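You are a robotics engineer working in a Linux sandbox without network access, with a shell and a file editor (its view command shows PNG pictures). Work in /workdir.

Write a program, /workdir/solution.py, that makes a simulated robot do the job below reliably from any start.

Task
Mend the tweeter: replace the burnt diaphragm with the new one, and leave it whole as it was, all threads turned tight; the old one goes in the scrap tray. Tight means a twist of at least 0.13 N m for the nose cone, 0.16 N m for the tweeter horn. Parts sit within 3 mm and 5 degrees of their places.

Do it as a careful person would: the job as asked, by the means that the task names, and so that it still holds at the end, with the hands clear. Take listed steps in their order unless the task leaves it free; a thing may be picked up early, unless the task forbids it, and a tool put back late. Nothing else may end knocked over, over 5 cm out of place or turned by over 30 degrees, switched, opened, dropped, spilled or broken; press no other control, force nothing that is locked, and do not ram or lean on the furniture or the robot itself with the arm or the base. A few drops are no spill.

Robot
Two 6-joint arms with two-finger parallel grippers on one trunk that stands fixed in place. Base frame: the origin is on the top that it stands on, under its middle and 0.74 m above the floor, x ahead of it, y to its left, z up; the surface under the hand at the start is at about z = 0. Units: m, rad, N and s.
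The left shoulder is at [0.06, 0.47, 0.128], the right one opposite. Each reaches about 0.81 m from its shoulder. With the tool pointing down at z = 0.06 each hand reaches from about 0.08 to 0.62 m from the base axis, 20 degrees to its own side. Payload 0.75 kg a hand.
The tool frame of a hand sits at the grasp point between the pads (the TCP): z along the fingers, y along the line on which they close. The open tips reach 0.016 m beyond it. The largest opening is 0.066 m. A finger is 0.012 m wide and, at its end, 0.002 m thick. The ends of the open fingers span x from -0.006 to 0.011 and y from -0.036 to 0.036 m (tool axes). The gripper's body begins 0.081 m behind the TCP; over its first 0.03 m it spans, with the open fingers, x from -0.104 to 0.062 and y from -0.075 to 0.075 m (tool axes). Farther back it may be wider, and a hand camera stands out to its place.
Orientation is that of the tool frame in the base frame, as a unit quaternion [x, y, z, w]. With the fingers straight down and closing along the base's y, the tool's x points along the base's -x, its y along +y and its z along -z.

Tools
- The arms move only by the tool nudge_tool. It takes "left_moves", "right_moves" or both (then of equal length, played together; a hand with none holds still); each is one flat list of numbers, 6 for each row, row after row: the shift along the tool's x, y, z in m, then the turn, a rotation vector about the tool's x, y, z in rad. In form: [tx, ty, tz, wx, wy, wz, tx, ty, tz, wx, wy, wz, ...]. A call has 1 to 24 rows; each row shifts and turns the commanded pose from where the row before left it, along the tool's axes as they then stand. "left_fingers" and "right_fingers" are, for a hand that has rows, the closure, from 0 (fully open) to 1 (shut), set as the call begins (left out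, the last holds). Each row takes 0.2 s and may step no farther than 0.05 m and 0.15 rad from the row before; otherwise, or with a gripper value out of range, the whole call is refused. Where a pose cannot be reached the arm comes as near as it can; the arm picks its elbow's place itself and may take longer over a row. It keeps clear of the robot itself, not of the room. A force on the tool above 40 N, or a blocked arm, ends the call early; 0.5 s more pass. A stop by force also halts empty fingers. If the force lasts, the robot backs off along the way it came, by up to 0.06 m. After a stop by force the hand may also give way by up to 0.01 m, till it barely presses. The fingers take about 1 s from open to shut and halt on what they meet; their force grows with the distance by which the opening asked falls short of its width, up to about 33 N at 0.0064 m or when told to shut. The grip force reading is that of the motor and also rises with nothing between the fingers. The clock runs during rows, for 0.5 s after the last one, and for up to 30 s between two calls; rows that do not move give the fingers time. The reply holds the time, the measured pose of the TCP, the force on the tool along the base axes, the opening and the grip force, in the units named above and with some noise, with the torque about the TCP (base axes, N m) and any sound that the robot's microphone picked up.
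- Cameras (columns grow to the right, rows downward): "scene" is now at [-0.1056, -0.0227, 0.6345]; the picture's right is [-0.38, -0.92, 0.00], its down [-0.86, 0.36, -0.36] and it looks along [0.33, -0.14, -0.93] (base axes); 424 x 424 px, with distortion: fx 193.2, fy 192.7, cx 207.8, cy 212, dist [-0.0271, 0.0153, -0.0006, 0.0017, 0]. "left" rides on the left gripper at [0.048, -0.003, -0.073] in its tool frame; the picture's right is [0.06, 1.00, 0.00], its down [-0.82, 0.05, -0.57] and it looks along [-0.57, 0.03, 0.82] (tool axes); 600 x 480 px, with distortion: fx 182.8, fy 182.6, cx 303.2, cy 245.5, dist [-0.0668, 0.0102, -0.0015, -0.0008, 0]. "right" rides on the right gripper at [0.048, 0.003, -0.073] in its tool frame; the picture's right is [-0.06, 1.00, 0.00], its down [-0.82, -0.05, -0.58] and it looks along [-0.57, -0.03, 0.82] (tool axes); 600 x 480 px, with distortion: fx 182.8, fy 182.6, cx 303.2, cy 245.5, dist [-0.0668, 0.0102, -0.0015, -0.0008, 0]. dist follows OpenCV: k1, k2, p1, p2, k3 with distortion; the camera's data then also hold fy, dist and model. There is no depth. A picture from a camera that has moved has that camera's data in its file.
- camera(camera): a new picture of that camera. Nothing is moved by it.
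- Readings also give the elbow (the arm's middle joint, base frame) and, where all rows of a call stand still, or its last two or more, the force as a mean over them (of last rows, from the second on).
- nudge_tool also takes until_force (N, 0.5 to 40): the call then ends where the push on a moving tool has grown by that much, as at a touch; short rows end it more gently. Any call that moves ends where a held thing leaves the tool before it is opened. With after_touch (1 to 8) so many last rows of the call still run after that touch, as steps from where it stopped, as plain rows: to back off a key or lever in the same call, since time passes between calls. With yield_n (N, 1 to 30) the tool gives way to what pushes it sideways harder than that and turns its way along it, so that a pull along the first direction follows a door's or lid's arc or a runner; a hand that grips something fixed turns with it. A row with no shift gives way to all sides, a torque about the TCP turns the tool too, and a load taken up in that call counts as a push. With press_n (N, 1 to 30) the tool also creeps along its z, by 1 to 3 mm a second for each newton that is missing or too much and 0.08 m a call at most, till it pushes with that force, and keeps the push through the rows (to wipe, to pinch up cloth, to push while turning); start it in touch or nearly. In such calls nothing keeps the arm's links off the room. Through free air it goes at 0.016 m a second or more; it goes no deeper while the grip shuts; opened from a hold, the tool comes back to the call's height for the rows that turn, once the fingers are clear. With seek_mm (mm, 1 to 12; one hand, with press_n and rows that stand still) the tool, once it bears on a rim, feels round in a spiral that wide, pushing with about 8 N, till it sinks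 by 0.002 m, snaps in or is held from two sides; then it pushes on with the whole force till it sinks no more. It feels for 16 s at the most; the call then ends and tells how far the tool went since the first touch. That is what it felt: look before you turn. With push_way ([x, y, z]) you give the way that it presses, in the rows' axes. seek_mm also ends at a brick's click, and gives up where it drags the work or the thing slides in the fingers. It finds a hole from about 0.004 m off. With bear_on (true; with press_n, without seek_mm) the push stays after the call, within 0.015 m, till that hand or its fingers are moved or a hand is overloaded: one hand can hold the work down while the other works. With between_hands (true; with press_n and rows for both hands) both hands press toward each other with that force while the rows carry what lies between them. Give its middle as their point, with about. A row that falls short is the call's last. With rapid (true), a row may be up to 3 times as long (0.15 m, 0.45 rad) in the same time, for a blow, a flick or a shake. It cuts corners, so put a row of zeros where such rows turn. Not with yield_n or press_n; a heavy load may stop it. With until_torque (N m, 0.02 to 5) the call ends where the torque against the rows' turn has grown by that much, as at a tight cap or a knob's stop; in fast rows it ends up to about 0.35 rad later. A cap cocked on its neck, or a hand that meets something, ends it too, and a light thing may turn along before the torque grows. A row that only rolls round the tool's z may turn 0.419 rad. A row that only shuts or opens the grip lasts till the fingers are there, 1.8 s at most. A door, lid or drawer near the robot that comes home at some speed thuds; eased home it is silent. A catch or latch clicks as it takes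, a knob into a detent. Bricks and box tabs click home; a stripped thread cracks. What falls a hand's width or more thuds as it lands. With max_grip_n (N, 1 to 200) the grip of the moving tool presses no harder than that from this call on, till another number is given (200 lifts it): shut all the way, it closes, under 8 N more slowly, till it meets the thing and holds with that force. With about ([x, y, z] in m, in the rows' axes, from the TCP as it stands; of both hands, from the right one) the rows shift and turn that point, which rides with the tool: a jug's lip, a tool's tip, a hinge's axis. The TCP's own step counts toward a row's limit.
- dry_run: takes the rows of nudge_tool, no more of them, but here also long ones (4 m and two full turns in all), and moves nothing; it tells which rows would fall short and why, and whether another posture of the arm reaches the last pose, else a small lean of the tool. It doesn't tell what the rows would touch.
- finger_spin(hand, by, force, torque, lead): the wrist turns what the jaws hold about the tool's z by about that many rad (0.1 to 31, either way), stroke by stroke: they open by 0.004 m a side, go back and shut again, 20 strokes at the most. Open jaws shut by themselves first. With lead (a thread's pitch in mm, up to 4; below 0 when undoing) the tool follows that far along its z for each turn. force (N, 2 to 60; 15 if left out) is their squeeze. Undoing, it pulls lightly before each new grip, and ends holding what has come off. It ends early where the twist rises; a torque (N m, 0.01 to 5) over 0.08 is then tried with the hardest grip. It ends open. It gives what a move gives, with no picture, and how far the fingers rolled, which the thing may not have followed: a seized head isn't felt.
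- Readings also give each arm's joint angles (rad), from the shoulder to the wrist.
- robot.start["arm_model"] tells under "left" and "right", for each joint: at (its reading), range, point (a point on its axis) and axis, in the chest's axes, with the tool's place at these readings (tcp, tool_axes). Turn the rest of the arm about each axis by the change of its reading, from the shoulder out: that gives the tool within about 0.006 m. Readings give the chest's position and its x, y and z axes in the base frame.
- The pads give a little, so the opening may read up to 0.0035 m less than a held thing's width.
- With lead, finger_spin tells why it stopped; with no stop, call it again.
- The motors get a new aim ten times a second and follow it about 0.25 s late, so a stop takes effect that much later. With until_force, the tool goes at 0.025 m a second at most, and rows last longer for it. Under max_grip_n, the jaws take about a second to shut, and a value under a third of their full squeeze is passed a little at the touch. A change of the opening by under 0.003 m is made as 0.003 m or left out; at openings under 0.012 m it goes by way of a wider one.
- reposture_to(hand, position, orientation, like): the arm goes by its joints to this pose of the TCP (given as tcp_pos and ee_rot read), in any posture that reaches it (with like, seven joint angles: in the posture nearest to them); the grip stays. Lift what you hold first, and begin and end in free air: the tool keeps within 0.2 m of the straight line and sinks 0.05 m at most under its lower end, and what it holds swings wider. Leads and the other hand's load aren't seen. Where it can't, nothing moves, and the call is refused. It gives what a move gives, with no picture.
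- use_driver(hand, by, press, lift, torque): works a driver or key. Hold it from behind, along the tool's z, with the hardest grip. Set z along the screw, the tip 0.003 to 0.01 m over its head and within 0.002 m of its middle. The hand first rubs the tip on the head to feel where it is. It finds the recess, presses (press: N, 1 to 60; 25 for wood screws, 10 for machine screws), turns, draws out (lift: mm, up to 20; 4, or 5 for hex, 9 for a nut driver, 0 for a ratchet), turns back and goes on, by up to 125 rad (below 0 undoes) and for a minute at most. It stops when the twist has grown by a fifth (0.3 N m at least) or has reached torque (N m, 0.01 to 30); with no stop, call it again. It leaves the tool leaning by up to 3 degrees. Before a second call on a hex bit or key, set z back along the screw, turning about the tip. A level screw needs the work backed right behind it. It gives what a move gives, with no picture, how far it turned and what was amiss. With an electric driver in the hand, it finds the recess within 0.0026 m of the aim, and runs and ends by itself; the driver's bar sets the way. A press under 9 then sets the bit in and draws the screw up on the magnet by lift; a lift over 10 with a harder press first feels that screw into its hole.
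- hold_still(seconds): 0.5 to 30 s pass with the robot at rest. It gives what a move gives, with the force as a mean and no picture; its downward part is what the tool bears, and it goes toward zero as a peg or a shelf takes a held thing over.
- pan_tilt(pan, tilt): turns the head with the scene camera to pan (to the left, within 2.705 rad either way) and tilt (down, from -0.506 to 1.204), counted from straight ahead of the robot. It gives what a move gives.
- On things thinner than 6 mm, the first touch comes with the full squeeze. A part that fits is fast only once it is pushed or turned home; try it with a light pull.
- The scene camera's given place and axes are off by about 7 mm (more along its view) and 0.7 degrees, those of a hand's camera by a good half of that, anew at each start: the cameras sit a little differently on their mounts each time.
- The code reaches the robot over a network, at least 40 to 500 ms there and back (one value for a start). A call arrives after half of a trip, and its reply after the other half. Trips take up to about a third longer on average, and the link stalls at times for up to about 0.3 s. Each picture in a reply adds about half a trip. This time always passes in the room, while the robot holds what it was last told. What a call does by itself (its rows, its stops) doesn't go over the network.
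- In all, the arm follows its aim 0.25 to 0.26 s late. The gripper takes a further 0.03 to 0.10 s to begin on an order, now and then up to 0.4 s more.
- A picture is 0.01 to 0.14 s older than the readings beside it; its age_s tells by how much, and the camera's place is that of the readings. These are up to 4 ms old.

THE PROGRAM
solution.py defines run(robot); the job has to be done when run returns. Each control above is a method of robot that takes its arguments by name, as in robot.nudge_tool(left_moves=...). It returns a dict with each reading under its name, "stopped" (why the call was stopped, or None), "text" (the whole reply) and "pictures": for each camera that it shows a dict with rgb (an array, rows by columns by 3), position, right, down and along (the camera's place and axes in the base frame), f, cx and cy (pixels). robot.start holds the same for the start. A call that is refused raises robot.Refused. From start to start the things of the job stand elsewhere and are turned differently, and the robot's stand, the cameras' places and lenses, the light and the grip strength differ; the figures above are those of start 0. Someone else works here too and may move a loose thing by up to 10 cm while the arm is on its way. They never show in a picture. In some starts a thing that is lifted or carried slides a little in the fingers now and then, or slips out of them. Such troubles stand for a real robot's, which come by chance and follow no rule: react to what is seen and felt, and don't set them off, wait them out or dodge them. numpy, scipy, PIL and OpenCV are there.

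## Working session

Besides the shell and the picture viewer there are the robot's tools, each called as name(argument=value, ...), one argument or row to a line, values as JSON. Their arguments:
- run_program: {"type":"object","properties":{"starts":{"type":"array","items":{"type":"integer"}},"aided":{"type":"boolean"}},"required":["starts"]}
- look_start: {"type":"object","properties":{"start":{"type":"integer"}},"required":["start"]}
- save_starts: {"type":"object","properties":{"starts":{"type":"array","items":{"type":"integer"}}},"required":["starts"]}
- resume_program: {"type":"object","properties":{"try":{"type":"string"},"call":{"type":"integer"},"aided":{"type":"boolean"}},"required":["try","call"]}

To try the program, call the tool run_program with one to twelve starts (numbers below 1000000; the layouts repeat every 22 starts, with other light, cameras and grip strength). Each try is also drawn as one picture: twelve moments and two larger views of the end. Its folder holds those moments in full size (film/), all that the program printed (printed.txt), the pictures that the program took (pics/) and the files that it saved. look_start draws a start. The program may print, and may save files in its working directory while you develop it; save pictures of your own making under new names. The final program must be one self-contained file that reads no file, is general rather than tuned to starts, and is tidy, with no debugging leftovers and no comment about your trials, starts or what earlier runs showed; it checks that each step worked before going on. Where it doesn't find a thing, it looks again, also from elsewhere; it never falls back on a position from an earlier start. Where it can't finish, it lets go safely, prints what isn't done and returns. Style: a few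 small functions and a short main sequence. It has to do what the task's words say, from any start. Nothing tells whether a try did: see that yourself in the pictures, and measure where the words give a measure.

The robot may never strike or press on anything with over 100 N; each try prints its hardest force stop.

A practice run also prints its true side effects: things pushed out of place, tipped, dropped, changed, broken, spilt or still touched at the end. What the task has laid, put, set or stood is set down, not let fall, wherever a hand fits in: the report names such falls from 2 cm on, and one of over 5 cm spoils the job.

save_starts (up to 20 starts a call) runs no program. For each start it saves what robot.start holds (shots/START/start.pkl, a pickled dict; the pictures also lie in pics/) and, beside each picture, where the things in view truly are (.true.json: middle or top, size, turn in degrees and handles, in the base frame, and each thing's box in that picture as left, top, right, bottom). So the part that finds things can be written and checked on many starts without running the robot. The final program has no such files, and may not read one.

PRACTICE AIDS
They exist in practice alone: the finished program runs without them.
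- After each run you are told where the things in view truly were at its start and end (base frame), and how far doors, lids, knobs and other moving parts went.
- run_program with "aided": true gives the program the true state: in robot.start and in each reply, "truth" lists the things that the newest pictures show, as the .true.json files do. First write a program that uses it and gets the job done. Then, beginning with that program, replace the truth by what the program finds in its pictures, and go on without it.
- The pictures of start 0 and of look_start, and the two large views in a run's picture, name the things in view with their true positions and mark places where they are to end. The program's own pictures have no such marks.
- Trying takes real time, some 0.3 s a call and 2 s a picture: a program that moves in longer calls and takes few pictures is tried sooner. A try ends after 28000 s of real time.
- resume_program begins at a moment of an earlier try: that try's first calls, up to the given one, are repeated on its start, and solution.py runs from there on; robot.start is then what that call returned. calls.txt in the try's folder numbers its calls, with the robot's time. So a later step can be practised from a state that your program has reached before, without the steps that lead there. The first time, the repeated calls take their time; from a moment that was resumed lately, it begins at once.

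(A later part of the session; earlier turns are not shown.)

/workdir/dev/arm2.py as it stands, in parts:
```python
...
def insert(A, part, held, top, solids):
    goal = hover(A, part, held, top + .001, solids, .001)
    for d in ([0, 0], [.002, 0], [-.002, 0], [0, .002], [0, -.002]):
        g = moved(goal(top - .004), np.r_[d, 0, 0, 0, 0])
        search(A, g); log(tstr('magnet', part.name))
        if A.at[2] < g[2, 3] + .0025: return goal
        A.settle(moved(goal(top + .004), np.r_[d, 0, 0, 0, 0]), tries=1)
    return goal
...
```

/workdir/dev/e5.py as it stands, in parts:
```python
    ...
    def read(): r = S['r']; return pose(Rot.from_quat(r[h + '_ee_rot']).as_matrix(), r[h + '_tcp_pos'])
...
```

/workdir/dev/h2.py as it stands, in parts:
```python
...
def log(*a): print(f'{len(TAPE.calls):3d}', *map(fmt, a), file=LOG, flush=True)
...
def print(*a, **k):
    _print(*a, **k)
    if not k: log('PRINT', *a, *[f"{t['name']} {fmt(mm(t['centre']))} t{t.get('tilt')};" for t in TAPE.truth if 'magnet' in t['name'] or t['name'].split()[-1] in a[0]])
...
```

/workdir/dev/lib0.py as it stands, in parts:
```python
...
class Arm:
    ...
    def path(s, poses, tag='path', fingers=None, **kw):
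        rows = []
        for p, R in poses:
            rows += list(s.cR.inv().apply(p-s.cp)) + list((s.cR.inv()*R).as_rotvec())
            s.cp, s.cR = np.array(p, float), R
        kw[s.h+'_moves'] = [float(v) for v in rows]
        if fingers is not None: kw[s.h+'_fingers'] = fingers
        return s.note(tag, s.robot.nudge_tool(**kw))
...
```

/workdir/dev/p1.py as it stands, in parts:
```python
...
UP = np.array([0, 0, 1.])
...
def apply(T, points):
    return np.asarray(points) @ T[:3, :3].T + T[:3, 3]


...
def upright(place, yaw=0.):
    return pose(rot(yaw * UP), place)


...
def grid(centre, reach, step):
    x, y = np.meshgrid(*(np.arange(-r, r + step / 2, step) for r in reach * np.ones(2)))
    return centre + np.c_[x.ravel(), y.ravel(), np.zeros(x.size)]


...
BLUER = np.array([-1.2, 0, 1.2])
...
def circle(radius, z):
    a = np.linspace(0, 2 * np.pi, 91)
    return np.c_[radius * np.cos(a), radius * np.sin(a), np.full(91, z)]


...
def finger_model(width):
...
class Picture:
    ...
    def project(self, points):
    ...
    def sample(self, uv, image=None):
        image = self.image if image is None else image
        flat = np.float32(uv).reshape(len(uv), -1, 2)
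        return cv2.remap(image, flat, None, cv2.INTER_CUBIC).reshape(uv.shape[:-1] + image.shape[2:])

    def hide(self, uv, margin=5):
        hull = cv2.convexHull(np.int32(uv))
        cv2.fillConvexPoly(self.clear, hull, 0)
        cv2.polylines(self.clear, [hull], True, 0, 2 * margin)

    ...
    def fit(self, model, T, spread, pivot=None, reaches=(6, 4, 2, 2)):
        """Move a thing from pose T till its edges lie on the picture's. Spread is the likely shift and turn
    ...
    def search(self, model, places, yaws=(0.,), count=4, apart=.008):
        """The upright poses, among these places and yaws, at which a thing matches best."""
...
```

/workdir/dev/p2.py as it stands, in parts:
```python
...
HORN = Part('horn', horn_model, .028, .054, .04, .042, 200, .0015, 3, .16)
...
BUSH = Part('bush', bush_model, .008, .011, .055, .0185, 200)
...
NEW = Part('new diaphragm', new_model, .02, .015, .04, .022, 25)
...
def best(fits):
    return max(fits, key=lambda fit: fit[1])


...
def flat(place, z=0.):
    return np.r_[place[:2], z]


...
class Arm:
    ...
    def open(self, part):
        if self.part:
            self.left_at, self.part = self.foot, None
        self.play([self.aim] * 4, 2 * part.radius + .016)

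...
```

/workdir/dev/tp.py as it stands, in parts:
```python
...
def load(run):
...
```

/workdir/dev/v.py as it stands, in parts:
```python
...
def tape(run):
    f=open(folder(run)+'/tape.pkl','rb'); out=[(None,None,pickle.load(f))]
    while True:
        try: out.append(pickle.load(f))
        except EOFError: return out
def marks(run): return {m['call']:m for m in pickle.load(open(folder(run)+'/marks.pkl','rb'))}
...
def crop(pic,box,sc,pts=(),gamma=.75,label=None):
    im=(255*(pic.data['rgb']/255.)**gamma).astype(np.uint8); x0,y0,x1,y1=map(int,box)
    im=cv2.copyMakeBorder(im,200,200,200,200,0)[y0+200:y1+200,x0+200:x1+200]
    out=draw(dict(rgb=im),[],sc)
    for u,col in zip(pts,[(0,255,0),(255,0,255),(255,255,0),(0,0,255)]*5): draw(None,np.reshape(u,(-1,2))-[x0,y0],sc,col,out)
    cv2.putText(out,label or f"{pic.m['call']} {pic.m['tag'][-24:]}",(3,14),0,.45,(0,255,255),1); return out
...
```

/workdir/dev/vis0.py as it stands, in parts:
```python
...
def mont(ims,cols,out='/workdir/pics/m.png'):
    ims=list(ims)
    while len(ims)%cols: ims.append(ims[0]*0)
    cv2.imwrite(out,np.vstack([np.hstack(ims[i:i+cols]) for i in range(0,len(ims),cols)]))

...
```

```bash
cd /workdir && python3 - <<'EOF'
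import sys; sys.path.insert(0,'dev')
from v import *
C=tape('025_start60'); last=None
for i,(n,kw,r) in enumerate(C):
    for t in r.get('truth') or []:
        if 'cone' in t['name']:
            p=tuple(t['centre'])
            if last is None or np.linalg.norm(np.subtract(p,last))>.004: print(i,n,p,t.get('tilt')); last=p
EOF
python3 dev/v.py 025_start60 3 1 0,0,600,480 276 279 286 289 298 305
```

```text
0 None (0.182, -0.057, 0.082) 0
97 nudge_tool (0.18, -0.061, 0.086) 0
105 nudge_tool (0.18, -0.063, 0.096) 1
107 nudge_tool (0.179, -0.063, 0.108) 1
110 nudge_tool (0.27, -0.375, 0.149) 1
111 nudge_tool (0.397, -0.404, 0.06) 1
112 nudge_tool (0.396, -0.405, 0.055) 1
113 nudge_tool (0.397, -0.408, 0.031) 0
116 nudge_tool (0.398, -0.409, 0.024) 0
118 nudge_tool (0.399, -0.409, 0.018) 0
280 nudge_tool (0.439, -0.325, 0.016) 0
294 nudge_tool (0.451, -0.326, 0.016) 0
319 nudge_tool (0.459, -0.325, 0.016) 0
```

View /workdir/pics/m.png

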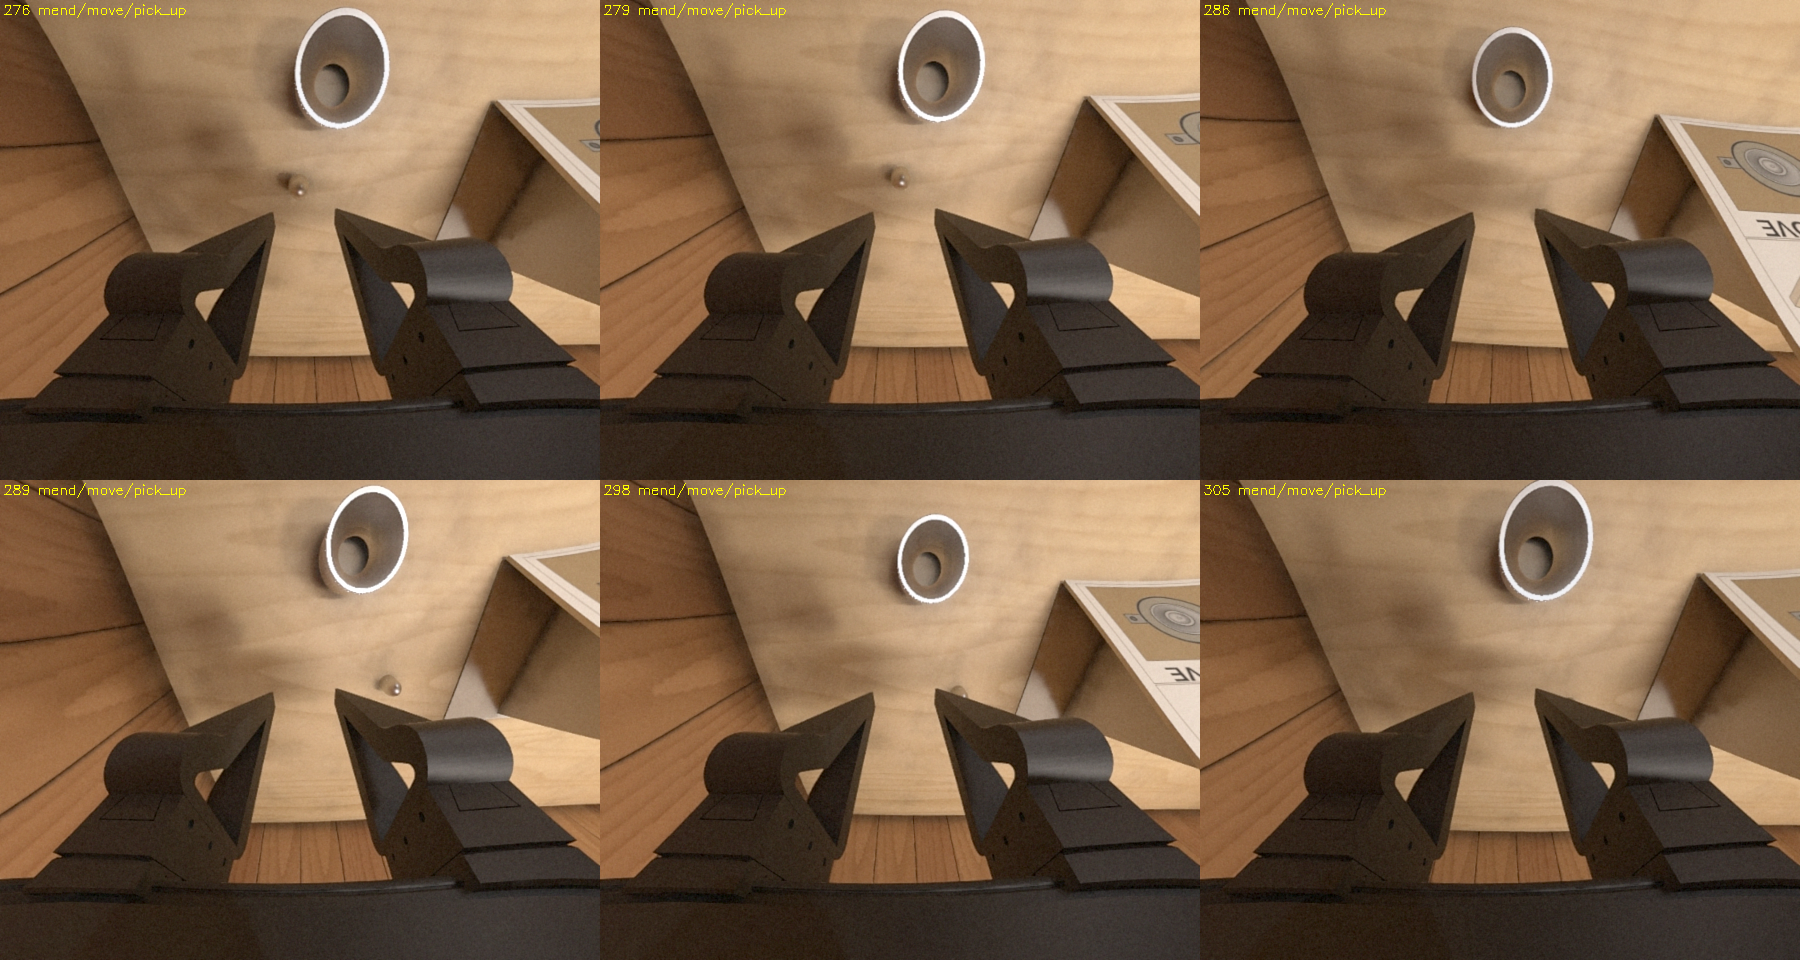

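```bash
cd /workdir && cat > dev/tr.py <<'EOF'
# tr.py RUNPREFIX... : jumps of things that were not in a hand, and slides in the hand
import glob,sys,re,pickle,numpy as np
def tape(d):
    f=open(d+'/tape.pkl','rb'); yield (None,None,pickle.load(f))
    while True:
        try: yield pickle.load(f)
        except EOFError: return
for pre in sys.argv[1:]:
  for d in sorted(glob.glob(f'/workdir/runs/{pre}*')):
    try: L={}
    except: continue
    import os
    if not os.path.exists(d+'/tape.pkl'): continue
    for l in open(d+'/log.txt'):
        m=re.match(r'\s*(\d+) (\S+)',l)
        if m and m[2] not in('FIT','LOOK'): L.setdefault(int(m[1]),m[2])
    last={}; out=[]
    for i,(n,kw,r) in enumerate(tape(d)):
        for t in r.get('truth') or []:
            if 'centre' not in t or 'right_tcp_pos' not in r: continue
            k=t['name']; p=np.array(t['centre'])
            dist=min(np.linalg.norm(p-r[h+'_tcp_pos']) for h in('left','right'))
            if k in last and np.linalg.norm(p-last[k][0])>.02 and last[k][1]>.045 :
                out.append(f"{i}({last[k][2]}) {L.get(i,'pic')[-22:]} {k} {np.round((p-last[k][0])*1e3).astype(int)} d{last[k][1]:.2f}->{dist:.2f}")
            last[k]=p,dist,i
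    if out: print(d.split('/')[-1],out[:4])
EOF
python3 dev/tr.py 019 02 2>&1 | cut -c1-330
```

```text
019_start10 ['64(63) take_off/unscrew/roll tweeter magnet [-15 -31   0] d0.05->0.07']
021_start11 ['230(228) pick_up/settle brass bush [-59  35   0] d0.09->0.08']
021_start8 ['113(111) take_off/travel tweeter leaflet [-20  33   0] d0.33->0.25']
022_start102 ['186(184) nd_over/pick_up/settle new diaphragm [-53  70   0] d0.08->0.09']
022_start110 ['254(252) pick_up/settle nose cone [62 47  0] d0.09->0.09']
023_start117 ['65(64) ke_off/approach/travel tweeter leaflet [-26 114   0] d0.37->0.23']
024_start28 ['245(244) k_up/viewpoints/travel tweeter horn [-58   5   0] d0.12->0.10']
024_start98 ['205(203) move/pick_up/settle new diaphragm [14 59  0] d0.09->0.07']
025_start57 ['241(239) move/pick_up/settle brass bush [-20 -51   0] d0.09->0.07']
025_start58 ['66(64) e_again/pick_up/settle tweeter leaflet [25 -4  0] d0.20->0.15', '109(107) k_up/viewpoints/travel tweeter horn [ 88  -6 -10] d0.05->0.16', '110(109) ewpoints/travel/settle tweeter horn [39  8  0] d0.16->0.18']
025_start60 ['280(278) move/pick_up/settle nose cone [40 84  0] d0.11->0.11']
```

```bash
cd /workdir && cat > dev/sd.py <<'EOF'
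# slides in hand: jumps of (true - est) foot while held
import glob,sys,re,numpy as np
for pre in sys.argv[1:]:
  for d in sorted(glob.glob(f'/workdir/runs/{pre}*')):
    last=None; out=[]
    for l in open(d+'/log.txt'):
        m=re.match(r'\s*(\d+) (\S+) t(\d+) (.) (foot|tcp) \[(.*?)\].*TRUE (\w+) +\[(.*?)\] y\S+ t(\d+)',l)
        if not m: continue
        if m[5]=='tcp': last=None; continue
        e=np.array(m[8].split(),float)-np.array(m[6].split(),float); tilt=int(m[9])
        if last is not None and not re.search('stir|roll|travel|slide_home|set_down',m[2]) and (abs(e[2]-last[0][2])>2.2 or abs(tilt-last[1])>3 or np.linalg.norm(e-last[0])>3.5):
            out.append(f"{m[1]} {m[2][-20:]} {m[7]} {np.round(e-last[0],1)} t{last[1]}>{tilt}")
        elif last is not None and re.search('travel',m[2]) and (abs(e[2]-last[0][2])>4.5 or abs(tilt-last[1])>3):
            out.append(f"{m[1]} {m[2][-20:]} {m[7]} {np.round(e-last[0],1)} t{last[1]}>{tilt}")
        last=e,tilt
    if out: print(d.split('/')[-1],len(out),out[:4])
EOF
python3 dev/sd.py 023 024 025 | cut -c1-300
```

```text
023_start114 2 ['294 mend/glide burn [0.8 0.1 0.5] t1>7', '351 move/scrap/settle burn [ 2.1  0.2 -2.9] t1>4']
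023_start116 1 ['49 screw/comes_up/glide horn [-7.  -2.7 -0.1] t2>1']
023_start120 1 ['274 mend/glide burn [ 0.7  0.  -0.2] t0>4']
024_start142 1 ['108 screw/comes_up/glide nose [-1.8 -4.3  0.5] t2>1']
024_start54 1 ['277 t_on/approach/travel nose [-3.   3.8 -1.4] t0>5']
025_start58 1 ['58 move/park/travel horn [  -7.8  -17.  -117.7] t1>46']
025_start59 2 ['341 t_on/approach/travel horn [ 0.2  0.4 -5.5] t0>3', '351 put_on/enter/glide horn [ 0.  -1.9  0.5] t5>0']
```

```bash
cd /workdir && cat > dev/c1.py <<'EOF'
# collect pictures that show the parked cone (and others), with truth
from v import *
import os
out=[]
for d in sorted(glob.glob('/workdir/runs/02[2-5]_*')):
    run=d.split('/')[-1]
    if not os.path.exists(d+'/marks.pkl'): continue
    M=marks(run); C=None
    for k,m in M.items():
        if 'pick_up' not in m['tag'] and 'scrap' not in m['tag']: continue
        C=C or tape(run)
        if k>=len(C) or 'pictures' not in C[k][2]: continue
        tr={t['name']:t for t in C[k][2].get('truth',[])}
        out.append((run,k,{a:m[a] for a in ('call','side','tag','tool','read','X','W','width','part')},C[k][2]['pictures'][m['side']],tr))
pickle.dump(out,open('/workdir/dev/loose.pkl','wb')); print(len(out))
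EOF
cd dev && python3 c1.py && cat > c2.py <<'EOF'
from v import *
D=pickle.load(open('/workdir/dev/loose.pkl','rb'))
def mk(e):
    run,k,m,p,tr=e
    pic=Picture(dict(p,rgb=cv2.imdecode(p['rgb'],1))); pic.camera=m['tool']@m['X']; pic.m=m
    for uv in np.split(pic.project(apply(m['tool'], finger_model(m['width'])[0][:, 2])), 2): pic.hide(np.vstack([uv, 9 * uv[0] - 8 * uv[5], 9 * uv[-1] - 8 * uv[9]]))
    return pic
def true(e,name):
    return next((np.array(t['centre']) for n,t in e[4].items() if name in n and 'centre' in t),None)
if __name__=='__main__':
  n=0
  for e in D:
    c=true(e,'cone')
    if c is None or c[2]>.02 or abs(e[2]['width']-.036)>.002: continue
    pic=mk(e); c=flat(c); places=grid(c,.03,.002)
    uv = pic.project(places[:, None] + np.r_[[.03 * UP], circle(.011, .03)[:90:9], circle(.018, .03)[:90:5]])
    grey = pic.sample(uv, cv2.GaussianBlur(np.log(pic.image) @ BLUER, (0, 0), 1.2)); grey -= np.median(grey)
    score = (grey[:, 0] - 2 * grey[:, 1:].max(1).clip(0)) * pic.sample(uv[:, 0], pic.clear)
    print(e[0],e[1],'tcp-cone',np.round((e[2]['tool'][:3,3]-c)*1e3).astype(int),'err',np.round((places[np.argmax(score)]-c)[:2]*1e3).astype(int),'score %.3f'%score.max(),'grey %.3f'%grey[np.argmax(score),0])
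EOF
python3 c2.py
```

```text
449
022_start101 246 tcp-cone [ -2   4 106] err [-2  2] score 0.077 grey 0.236
022_start102 274 tcp-cone [ -5   1 105] err [-2  0] score 0.061 grey 0.192
022_start103 259 tcp-cone [ -3   1 106] err [-2  2] score 0.131 grey 0.212
022_start104 260 tcp-cone [ -2   0 107] err [ 0 -2] score 0.108 grey 0.202
022_start107 256 tcp-cone [  0  -3 107] err [2 0] score 0.128 grey 0.194
022_start110 253 tcp-cone [ -2   4 105] err [0 0] score 0.118 grey 0.253
022_start110 262 tcp-cone [-63 -46 121] err [-28 -22] score -0.000 grey 0.089
022_start110 265 tcp-cone [-58 -22 132] err [-2 -2] score 0.167 grey 0.250
022_start112 257 tcp-cone [ -1  -2 108] err [ 2 -4] score 0.136 grey 0.183
022_start113 243 tcp-cone [ -1   3 107] err [-2  2] score 0.065 grey 0.218
023_start121 340 tcp-cone [-284  106  124] err [-30 -30] score -0.000 grey 0.075
024_start122 269 tcp-cone [  0   1 109] err [ 0 -2] score 0.132 grey 0.224
024_start127 270 tcp-cone [ -2   1 107] err [0 0] score 0.132 grey 0.234
024_start142 340 tcp-cone [ -1   0 106] err [-2  2] score 0.100 grey 0.202
024_start26 167 tcp-cone [-238  200  123] err [ 14 -30] score -0.011 grey -0.005
024_start26 272 tcp-cone [ -1   2 106] err [ 2 -2] score 0.127 grey 0.182
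024_start27 277 tcp-cone [ -3   2 105] err [0 2] score 0.132 grey 0.234
024_start28 283 tcp-cone [ -1   2 107] err [0 2] score 0.113 grey 0.172
024_start29 271 tcp-cone [ -1   2 106] err [0 2] score 0.134 grey 0.240
024_start31 264 tcp-cone [ -3   8 105] err [0 6] score 0.141 grey 0.265
024_start33 266 tcp-cone [ -1   3 111] err [2 2] score 0.074 grey 0.159
024_start54 267 tcp-cone [ -8   4 105] err [-2  4] score 0.123 grey 0.230
024_start76 281 tcp-cone [ -4   1 106] err [-2  2] score 0.118 grey 0.220
024_start98 310 tcp-cone [ -3   3 105] err [-2  2] score 0.136 grey 0.233
025_start44 268 tcp-cone [ -4   3 105] err [0 0] score 0.126 grey 0.247
025_start45 273 tcp-cone [ -1   2 107] err [0 2] score 0.040 grey 0.171
025_start46 273 tcp-cone [  0  -2 108] err [ 2 -4] score 0.086 grey 0.165
025_start47 283 tcp-cone [ -2   1 105] err [0 2] score 0.119 grey 0.236
025_start51 283 tcp-cone [ -1   3 108] err [0 2] score 0.150 grey 0.257
025_start52 276 tcp-cone [ -1   2 110] err [0 4] score 0.101 grey 0.216
025_start57 279 tcp-cone [ -1   3 103] err [-2  2] score 0.134 grey 0.249
025_start59 273 tcp-cone [ -4   1 106] err [-2  2] score 0.114 grey 0.213
025_start60 276 tcp-cone [ -2   0 107] err [ 0 -2] score 0.046 grey 0.154
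025_start60 279 tcp-cone [  1  -1 122] err [ 0 -2] score 0.066 grey 0.164
025_start60 286 tcp-cone [-43 -61 132] err [-20 -28] score -0.000 grey 0.066
025_start60 289 tcp-cone [ -35 -109  132] err [-8 -4] score 0.164 grey 0.228
025_start60 298 tcp-cone [-52 -84 152] err [-24 -30] score -0.000 grey 0.096
025_start60 305 tcp-cone [-50 -84 112] err [-30 -30] score -0.000 grey 0.041
025_start60 308 tcp-cone [-51 -85 122] err [-30 -30] score -0.000 grey 0.092
025_start60 311 tcp-cone [-55 -60 132] err [-30 -26] score -0.000 grey 0.069
025_start60 314 tcp-cone [ -46 -107  131] err [-10  -4] score 0.131 grey 0.285
025_start60 323 tcp-cone [-59 -86 152] err [-30 -30] score -0.000 grey 0.114
025_start60 330 tcp-cone [-58 -85 112] err [-30 -30] score -0.000 grey 0.050
025_start60 333 tcp-cone [-59 -86 123] err [-30 -30] score -0.000 grey 0.026
025_start60 336 tcp-cone [-62 -60 131] err [-30 -26] score -0.000 grey 0.072
025_start60 339 tcp-cone [ -55 -109  132] err [-24 -30] score -0.000 grey 0.066
025_start60 342 tcp-cone [-58 -86 153] err [-28 -30] score -0.000 grey 0.095
025_start60 349 tcp-cone [-57 -86 114] err [-30 -30] score -0.000 grey 0.025
025_start60 352 tcp-cone [-59 -85 121] err [-30 -30] score -0.000 grey 0.036
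025_start60 355 tcp-cone [-62 -61 132] err [-30 -26] score -0.000 grey 0.088
025_start60 358 tcp-cone [ -55 -109  131] err [-24 -30] score -0.000 grey 0.072
025_start60 361 tcp-cone [-58 -86 153] err [-28 -30] score -0.000 grey 0.119
025_start62 293 tcp-cone [  3  -4 108] err [ 2 -2] score 0.138 grey 0.179
025_start63 296 tcp-cone [ -2  -1 105] err [2 0] score 0.140 grey 0.172
```

```bash
cd /workdir/dev && cat > c3.py <<'EOF'
from c2 import *
ims=[]
for e in D:
    c=true(e,'cone')
    if c is None or c[2]>.02: continue
    pic=mk(e); uv=pic.project(c[None])[0]
    if not(10<uv[0]<590 and 10<uv[1]<470) or not pic.clear[int(uv[1]),int(uv[0])]: continue
    ims.append(crop(pic,(uv[0]-25,uv[1]-25,uv[0]+25,uv[1]+25),3,gamma=1,label=f"{e[0].split('start')[1]} {e[1]}"))
print(len(ims)); mont(ims[::2][:72],12)
EOF
python3 c3.py
```

```text
105Traceback (most recent call last):
  File "/workdir/dev/c3.py", line 9, in <module>
    print(len(ims)); mont(ims[::2][:72],12)
                     ~~~~^^^^^^^^^^^^^^^^^^
  File "/workdir/dev/vis0.py", line 32, in mont
    cv2.imwrite(out,np.vstack([np.hstack(ims[i:i+cols]) for i in range(0,len(ims),cols)]))
                               ~~~~~~~~~^^^^^^^^^^^^^^^
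    return _nx.concatenate(arrs, 1, dtype=dtype, casting=casting)
           ~~~~~~~~~~~~~~~^^^^^^^^^^^^^^^^^^^^^^^^^^^^^^^^^^^^^^^
ValueError: all the input array dimensions except for the concatenation axis must match exactly, but along dimension 0, the array at index 0 has size 150 and the array at index 10 has size 147
```

View /workdir/pics/m.png

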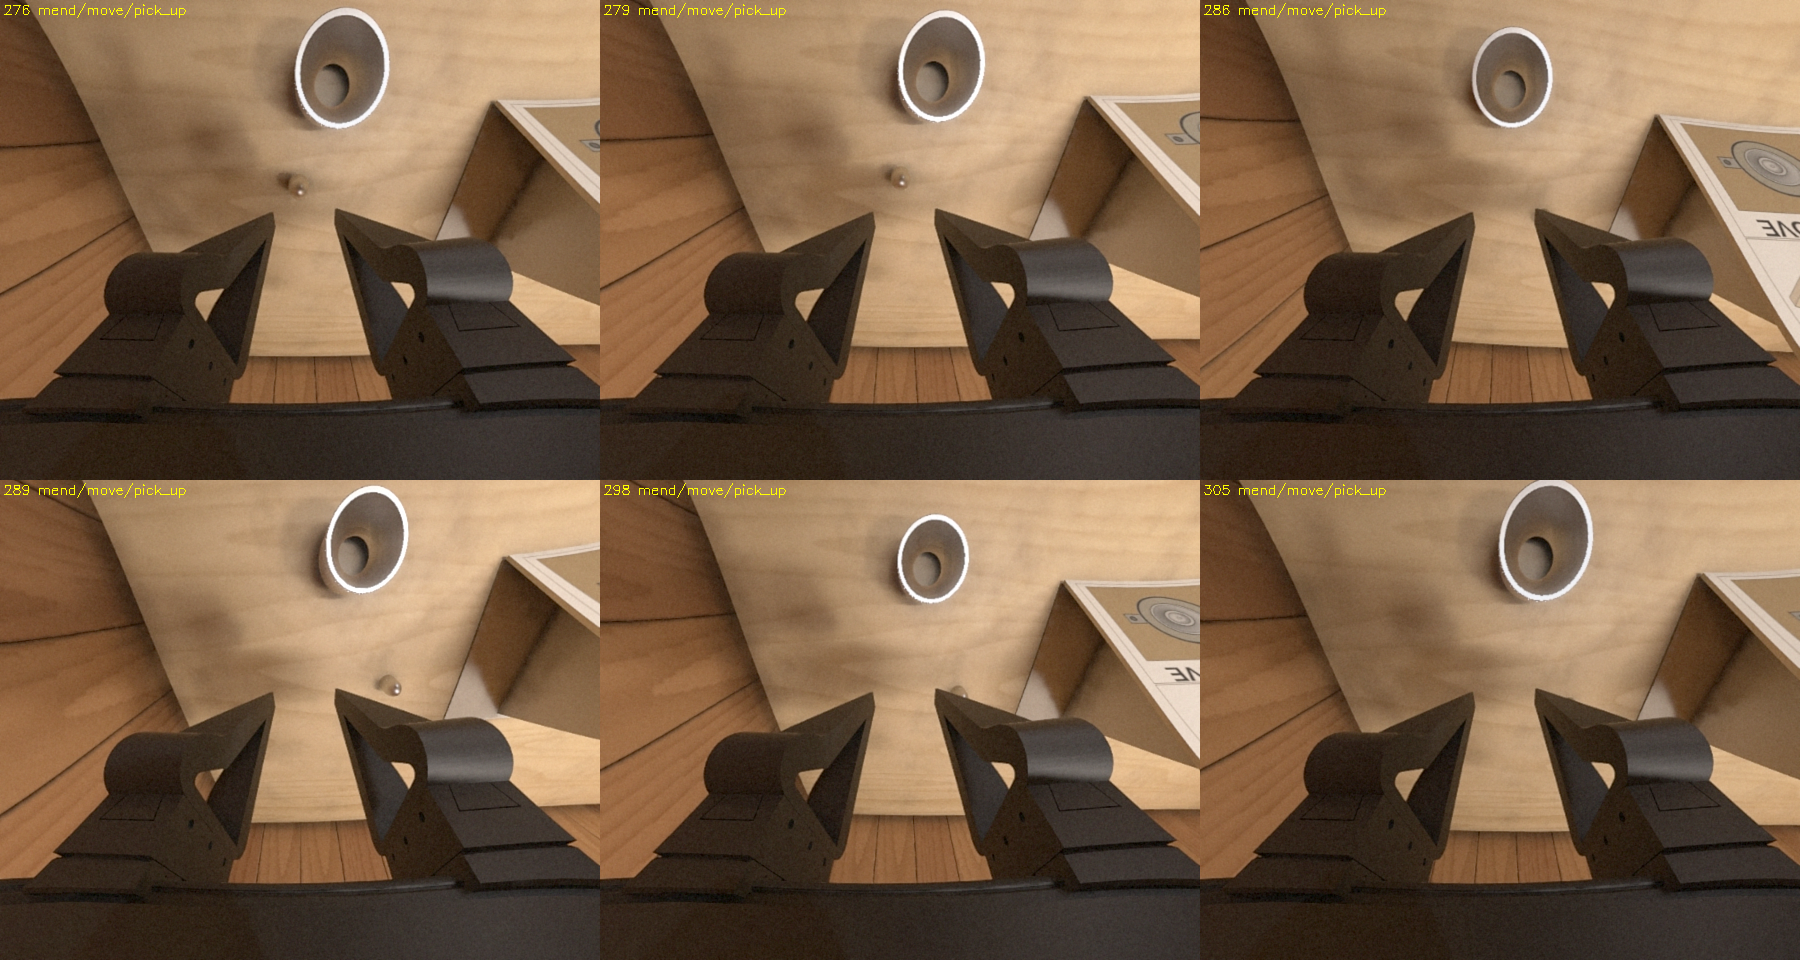

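```bash
cd /workdir/dev && sed -i 's/uv=pic.project(c\[None\])\[0\]/uv=np.round(pic.project(c[None])[0])/' c3.py && python3 c3.py
```

```text
105
```

View /workdir/pics/m.png

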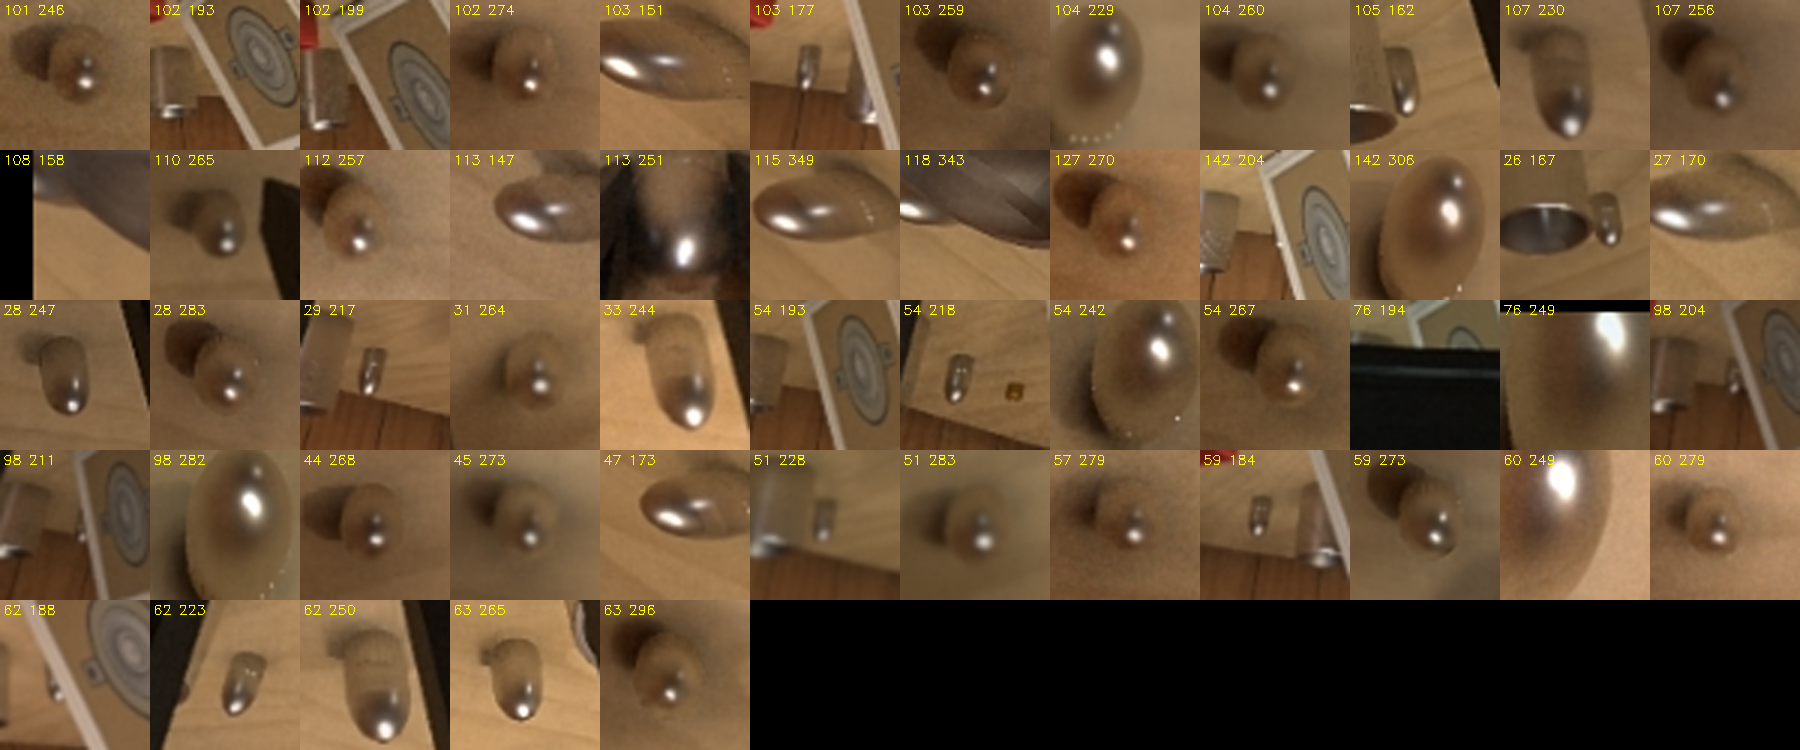

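```bash
cd /workdir/dev && cat > c4.py <<'EOF'
from c2 import *
def old(pic,places):
    uv = pic.project(places[:, None] + np.r_[[.03 * UP], circle(.011, .03)[:90:9], circle(.018, .03)[:90:5]])
    grey = pic.sample(uv, cv2.GaussianBlur(np.log(pic.image) @ BLUER, (0, 0), 1.2)); grey -= np.median(grey)
    return (grey[:, 0] - 2 * grey[:, 1:].max(1).clip(0)) * pic.sample(uv[:, 0], pic.clear)
def glint(radii,w,z=.031):
    def f(pic,places):
        uv = pic.project(places[:, None] + np.vstack([[z * UP]]+[circle(r, z)[:90:5] for r in radii]))
        g = pic.sample(uv, np.float32(np.log(pic.image)@np.array(w)))
        return (g[:, 0] - g[:, 1:].max(1)) * pic.sample(uv[:, 0], pic.clear)
    return f
def both(radii,rr=.004):
    a,b=glint(radii,[0,0,1]),glint(radii,[-1,0,1])
    return lambda p,q: np.minimum(a(p,q),2*b(p,q))
F=dict(old=old,b=glint([.008,.013],[0,0,1]),b2=glint([.009,.016],[0,0,1]),br=glint([.009,.016],[-1,0,2]),g=glint([.009,.016],[-1,0,1]),both=both([.009,.016]))
R={k:[] for k in F}
for e in D:
    if e[2]['side']!='right' or e[2]['tool'][2,3]<.085 or e[2]['part']: continue
    pic=mk(e); c=true(e,'cone'); t=flat(e[2]['tool'][:3,3]); places=grid(t,.14,.002)
    vis=c is not None and c[2]<.02 and np.linalg.norm(flat(c)-t)<.13 and pic.sample(pic.project(flat(c,.03)[None,None]),pic.clear)[0,0]
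    for k,f in F.items():
        s=f(pic,places); near=np.linalg.norm(places-flat(c),axis=1)<.025 if c is not None else np.zeros(len(s),bool)
        i=np.argmax(np.where(near,s,-9)); j=np.argmax(np.where(near,-9,s))
        R[k].append((e[0],e[1],s[i] if vis else np.nan,(places[i]-flat(c))[:2]*1e3 if vis else None,s[j],np.linalg.norm(flat(c)-t) if vis else 9,places[j]))
for k,r in R.items():
    T=np.array([x[2] for x in r]); T=np.sort(T[~np.isnan(T)]); Fa=np.sort([x[4] for x in r])[::-1]
    E=np.array([x[3] for x in r if x[5]<.012]); E2=np.array([np.linalg.norm(x[3]) for x in r if .012<x[5]<9])
    print(k,len(T),len(Fa),'true low',T[:6].round(2),'med',np.median(T).round(2),'false high',Fa[:8].round(2),'med',np.median(Fa).round(2),'err',E.mean(0).round(1),E.std(0).round(1),'far',E2.mean().round(1),E2.max().round(1))
pickle.dump(R,open('/tmp/R.pkl','wb'))
EOF
time python3 c4.py
```

```text
old 38 147 true low [-0.    0.04  0.06  0.06  0.07  0.07] med 0.12 false high [0.16 0.14 0.13 0.12 0.11 0.11 0.11 0.1 ] med 0.0 err [-0.4  0.9] [1.5 2.3] far 7.9 24.6
b 38 147 true low [0.27 0.27 0.29 0.29 0.29 0.31] med 0.36 false high [0.45 0.45 0.45 0.44 0.43 0.43 0.42 0.41] med 0.11 err [-0.4  0.6] [1.5 2.5] far 4.7 10.6
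b2 38 147 true low [0.25 0.25 0.26 0.27 0.28 0.28] med 0.35 false high [0.43 0.42 0.41 0.39 0.38 0.37 0.37 0.37] med 0.12 err [-0.4  0.6] [1.5 2.4] far 4.6 10.6
br 38 147 true low [0.4  0.43 0.43 0.45 0.45 0.46] med 0.55 false high [0.63 0.58 0.57 0.56 0.55 0.54 0.54 0.52] med 0.16 err [-0.5  0.5] [1.4 2.5] far 4.5 10.6
g 38 147 true low [0.12 0.12 0.15 0.15 0.16 0.17] med 0.18 false high [0.17 0.17 0.16 0.16 0.16 0.14 0.14 0.14] med 0.06 err [-0.9  0.4] [1.5 2.3] far 4.4 10.6
both 38 147 true low [0.21 0.23 0.24 0.24 0.25 0.26] med 0.32 false high [0.32 0.29 0.27 0.27 0.27 0.25 0.25 0.22] med 0.05 err [-0.4  0.6] [1.5 2.4] far 4.9 10.6
real	0m43.538s
user	0m39.746s
sys	0m6.466s
```

```bash
cd /workdir/dev && cat > c5.py <<'EOF'
from c2 import *
R=pickle.load(open('/tmp/R.pkl','rb'))[sys.argv[1]]; E={(e[0],e[1]):e for e in D}; ims=[]
for x in sorted(R,key=lambda x:-x[4])[:24]:
    pic=mk(E[x[:2]]); uv=np.round(pic.project(flat(x[6],.031)[None])[0])
    ims.append(crop(pic,(uv[0]-50,uv[1]-50,uv[0]+50,uv[1]+50),1.5,[uv],gamma=1,label=f"{x[0].split('start')[1]} {x[1]} {x[4]:.2f}"))
mont(ims,8)
EOF
python3 c5.py both
```

```text
(no output)
```

View /workdir/pics/m.png

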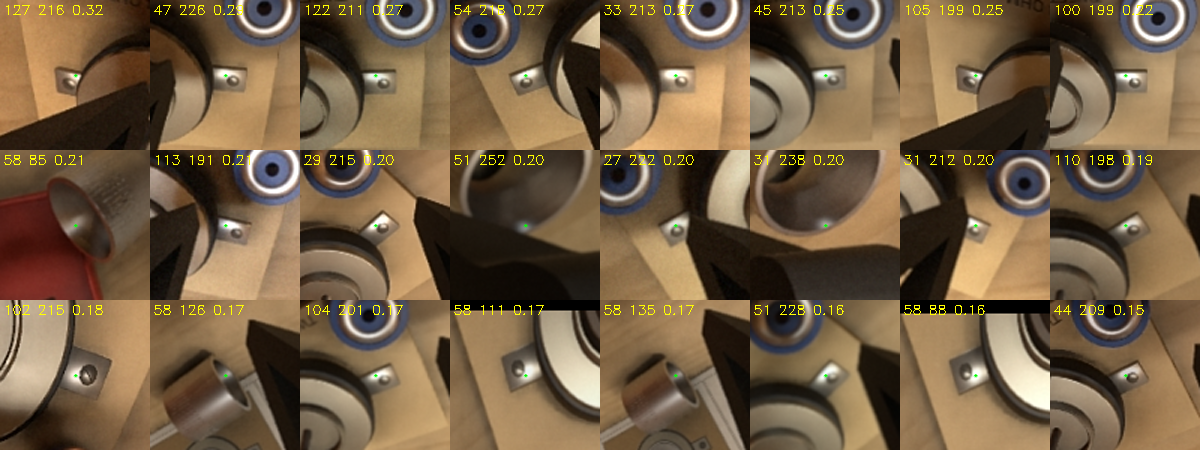

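```bash
cd /workdir/dev && python3 - <<'EOF'
s=open('c4.py').read()
a=s.index('F=dict('); b=s.index('\n',a)
s=s[:a]+'''def ex(radii,w,k):
    def f(pic,places):
        uv = pic.project(places[:, None] + np.vstack([[.031 * UP]]+[circle(r, .031)[:90:5] for r in radii]))
        g = pic.sample(uv, np.float32(np.log(pic.image)@np.array(w))); h=pic.sample(uv, np.float32(np.log(pic.image)@BLUER))
        return (g[:, 0] - g[:, 1:].max(1)-k*(h[:,1:].max(1)-np.median(h))) * pic.sample(uv[:, 0], pic.clear)
    return f
F=dict(br3=glint([.009,.016,.023],[-1,0,2]),br4=glint([.009,.016,.023],[-2,0,3]),g3=glint([.009,.016,.023],[-1,0,1]),e1=ex([.009,.016],[-1,0,2],1),e2=ex([.009,.016,.023],[-1,0,2],1),e3=ex([.009,.018],[-1,0,2],1.5))'''+s[b:]
open('c4.py','w').write(s)
EOF
time python3 c4.py
```

```text
br3 38 147 true low [0.35 0.35 0.37 0.37 0.39 0.4 ] med 0.49 false high [0.63 0.55 0.49 0.47 0.46 0.45 0.42 0.41] med 0.11 err [-0.4  0.5] [1.4 2.5] far 4.7 10.6
br4 38 147 true low [0.48 0.52 0.55 0.55 0.55 0.56] med 0.67 false high [0.86 0.76 0.59 0.56 0.53 0.52 0.52 0.51] med 0.12 err [-0.5  0.5] [1.4 2.5] far 4.9 10.6
g3 38 147 true low [0.02 0.12 0.12 0.14 0.15 0.16] med 0.18 false high [0.17 0.17 0.16 0.13 0.13 0.13 0.12 0.12] med 0.03 err [-0.7  0.3] [1.5 2.3] far 6.1 13.8
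e1 38 147 true low [0.36 0.36 0.36 0.37 0.39 0.4 ] med 0.48 false high [0.5  0.48 0.48 0.47 0.46 0.46 0.45 0.42] med 0.15 err [-0.5  0.4] [1.4 2.5] far 4.9 10.6
e2 38 147 true low [0.14 0.28 0.29 0.3  0.32 0.33] med 0.42 false high [0.46 0.39 0.33 0.32 0.32 0.3  0.3  0.28] med 0.1 err [-0.4  0.5] [1.4 2.5] far 4.9 10.6
e3 38 147 true low [-0.    0.28  0.31  0.32  0.33  0.34] med 0.43 false high [0.7  0.68 0.61 0.57 0.56 0.56 0.55 0.53] med 0.17 err [-0.4  0.5] [1.4 2.5] far 8.3 24.6
real	1m1.180s
user	0m54.269s
sys	0m7.190s
```

```bash
cd /workdir/dev && cat > c6.py <<'EOF'
from c2 import *
R=pickle.load(open('/tmp/R.pkl','rb')); E={(e[0],e[1]):e for e in D}
for k,r in R.items():
    out=[]
    for x in sorted(r,key=lambda x:-x[4]):
        m=true(E[x[:2]],'magnet')
        if m is None or np.linalg.norm((m-x[6])[:2])>.09: out.append(f"{x[0].split('start')[1]}/{x[1]}:{x[4]:.2f}")
    print(k,*out[:10])
EOF
python3 c6.py
```

```text
br3 31/238:0.41 58/85:0.41 51/252:0.40 63/228:0.37 107/226:0.36 103/196:0.29 101/193:0.26 103/259:0.25 58/104:0.24 142/402:0.18
br4 51/252:0.59 31/238:0.56 58/85:0.52 63/228:0.52 29/426:0.36 103/196:0.33 31/322:0.33 107/226:0.33 103/259:0.32 58/104:0.29
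g3 51/252:0.17 29/426:0.17 31/322:0.13 31/238:0.13 44/331:0.12 47/348:0.12 76/344:0.11 101/304:0.11 58/101:0.10 51/350:0.10
e1 62/223:0.50 127/330:0.48 102/351:0.48 52/341:0.47 26/216:0.46 58/141:0.45 58/85:0.42 54/327:0.41 58/104:0.39 59/273:0.38
e2 58/101:0.33 58/104:0.32 58/85:0.32 58/78:0.30 103/196:0.30 58/88:0.28 98/310:0.27 59/208:0.27 101/193:0.27 52/218:0.26
e3 26/216:0.70 58/141:0.68 58/85:0.61 54/327:0.57 58/104:0.56 52/218:0.56 52/341:0.55 58/144:0.53 58/111:0.50 58/126:0.49
```

```bash
cd /workdir/dev && cat > c7.py <<'EOF'
from c2 import *
P={'horn':HORN,'bush':BUSH,'new':NEW}; name=sys.argv[1]; part=P[name]; T=[];Fa=[]
for e in D[::1]:
    if e[2]['part'] or '58' in e[0] and 0: continue
    c=true(e,name); t=flat(e[2]['tool'][:3,3]); h=e[2]['tool'][2,3]
    if abs(e[2]['width']-min(.066,2*part.radius+.016))>.002 and h<.085: continue
    pic=mk(e); z=0 if name!='new' else .012
    vis=c is not None and c[2]<.035 and np.linalg.norm(flat(c)-t)<.12 and pic.sample(pic.project(c[None,None]),pic.clear)[0,0]
    spread = [.006, .006, .005, .2, .2, .001] if part is NEW else [.004, .004, .0001, .01, .01, .001]
    def go(places): return best(pic.fit(part.model, T, spread, T @ upright(part.height * UP), (4, 3, 2, 2)) for T in pic.search(part.model, places))
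    if vis:
        Tm,s=go(grid(flat(c,z),.012,.002)); T.append((round(s,2),e[0][9:],e[1],int(h*1e3),int(1e3*np.linalg.norm(flat(c)-t))))
    if h>.085 and (len(Fa)<70 or '58' in e[0]):
        pl=grid(flat(t,z),.14,.002)
        if c is not None: pl=pl[np.linalg.norm(pl-flat(c,z),axis=1)>.03]
        Tm,s=go(pl); Fa.append((round(s,2),e[0][9:],e[1]))
T.sort(); Fa.sort(reverse=True)
f=lambda L:' '.join('/'.join(map(str,x)) for x in L)
print(name,len(T),'true',f(T[:8]),'| med',T[len(T)//2][0],'\n  false',len(Fa),f(Fa[:12]),'| med',Fa[len(Fa)//2][0])
EOF
(timeout 550 python3 c7.py horn > /tmp/a1 2>&1; timeout 250 python3 c7.py new > /tmp/a3 2>&1) & timeout 550 python3 c7.py bush > /tmp/a2 2>&1; wait; cat /tmp/a1 /tmp/a2 /tmp/a3
```

```text
horn 125 true 0.26/58/115/79/25 0.26/58/146/79/27 0.27/58/111/170/109 0.28/58/132/143/109 0.28/58/144/174/109 0.29/58/126/134/109 0.29/58/141/153/86 0.31/58/138/80/26 | med 0.67 
  false 85 0.37/26/335 0.36/58/65 0.36/127/330 0.36/101/304 0.36/101/193 0.35/28/337 0.35/102/215 0.34/113/191 0.34/112/257 0.34/100/199 0.33/58/144 0.33/28/217 | med 0.28
bush 66 true 0.34/57/244/33/57 0.36/51/254/36/1 0.39/57/251/32/2 0.4/101/223/33/2 0.43/104/233/35/2 0.43/57/247/99/56 0.47/76/249/35/2 0.48/102/248/34/2 | med 0.62 
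  false 85 0.51/113/299 0.51/103/318 0.49/101/304 0.47/28/217 0.46/142/402 0.45/122/328 0.45/103/196 0.44/102/351 0.43/142/227 0.41/58/141 0.41/127/330 0.41/104/317 | med 0.3
new 133 true 0.56/98/206/49/62 0.62/51/201/49/2 0.62/51/230/55/2 0.64/107/178/50/3 0.65/27/197/50/4 0.66/100/179/50/3 0.66/31/189/50/2 0.66/33/192/48/5 | med 0.82 
  false 85 0.41/127/244 0.31/28/283 0.29/112/230 0.2/113/299 0.2/101/304 0.19/58/144 0.19/112/313 0.18/58/111 0.18/122/328 0.18/103/318 0.17/58/132 0.17/58/95 | med 0.13
```

```bash
cd /workdir/dev && sed -i 's/^T.sort(); Fa.sort(reverse=True)/T.sort(); Fa.sort(reverse=True); pickle.dump((T,Fa),open("\/tmp\/"+name+".pkl","wb"))/; s/Fa.append((round(s,2),e\[0\]\[9:\],e\[1\]))/Fa.append((round(s,2),e[0][9:],e[1])); FP.append((s,e[0],e[1],Tm))/; s/T=\[\];Fa=\[\]/T=[];Fa=[];FP=[]/' c7.py && cat >> c7.py <<'EOF'
hi=[x for x in T if x[3]>85 and x[1]!='58']; lo=[x for x in T if x[3]<=85 and x[1]!='58']
print('high',f(hi[:6]),hi[len(hi)//2][0],'\nlow',f(lo[:6]),lo[len(lo)//2][0])
if name=='bush':
    E={(e[0],e[1]):e for e in D}; ims=[]
    for s,r,k,Tm in sorted(FP,key=lambda x:-x[0])[:16]:
        pic=mk(E[r,k]); uv=np.round(pic.project(Tm[None,:3,3])[0])
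        ims.append(crop(pic,(uv[0]-50,uv[1]-50,uv[0]+50,uv[1]+50),1.5,[uv],gamma=1,label=f"{r[9:]} {k} {s:.2f}"))
    for e in [e for e in D if (e[0][9:],e[1]) in [x[1:3] for x in hi[:4]+lo[:4]]]:
        pic=mk(e); uv=np.round(pic.project(true(e,'bush')[None])[0])
        ims.append(crop(pic,(uv[0]-50,uv[1]-50,uv[0]+50,uv[1]+50),1.5,gamma=1,label=f"true {e[0][9:]} {e[1]}"))
    mont(ims,8)
EOF
timeout 550 python3 c7.py horn > /tmp/a1 2>&1 & timeout 550 python3 c7.py bush > /tmp/a2 2>&1; wait; tail -2 /tmp/a1; tail -2 /tmp/a2
```

```text
high 0.43/63/361/130/2 0.44/63/296/105/79 0.45/101/246/105/77 0.47/62/360/133/6 0.48/62/293/108/84 0.49/127/270/107/78 0.72 
low 0.34/57/341/76/1 0.4/101/306/81/2 0.43/62/364/84/3 0.44/127/334/84/1 0.44/63/365/82/4 0.48/101/220/85/78 0.63
high 0.43/57/247/99/56 0.61/45/245/87/4 0.61/51/252/86/6 0.62/31/238/86/12 0.67/142/306/90/3 0.67/33/241/90/3 0.7 
low 0.34/57/244/33/57 0.36/51/254/36/1 0.39/57/251/32/2 0.4/101/223/33/2 0.43/104/233/35/2 0.47/76/249/35/2 0.58
```

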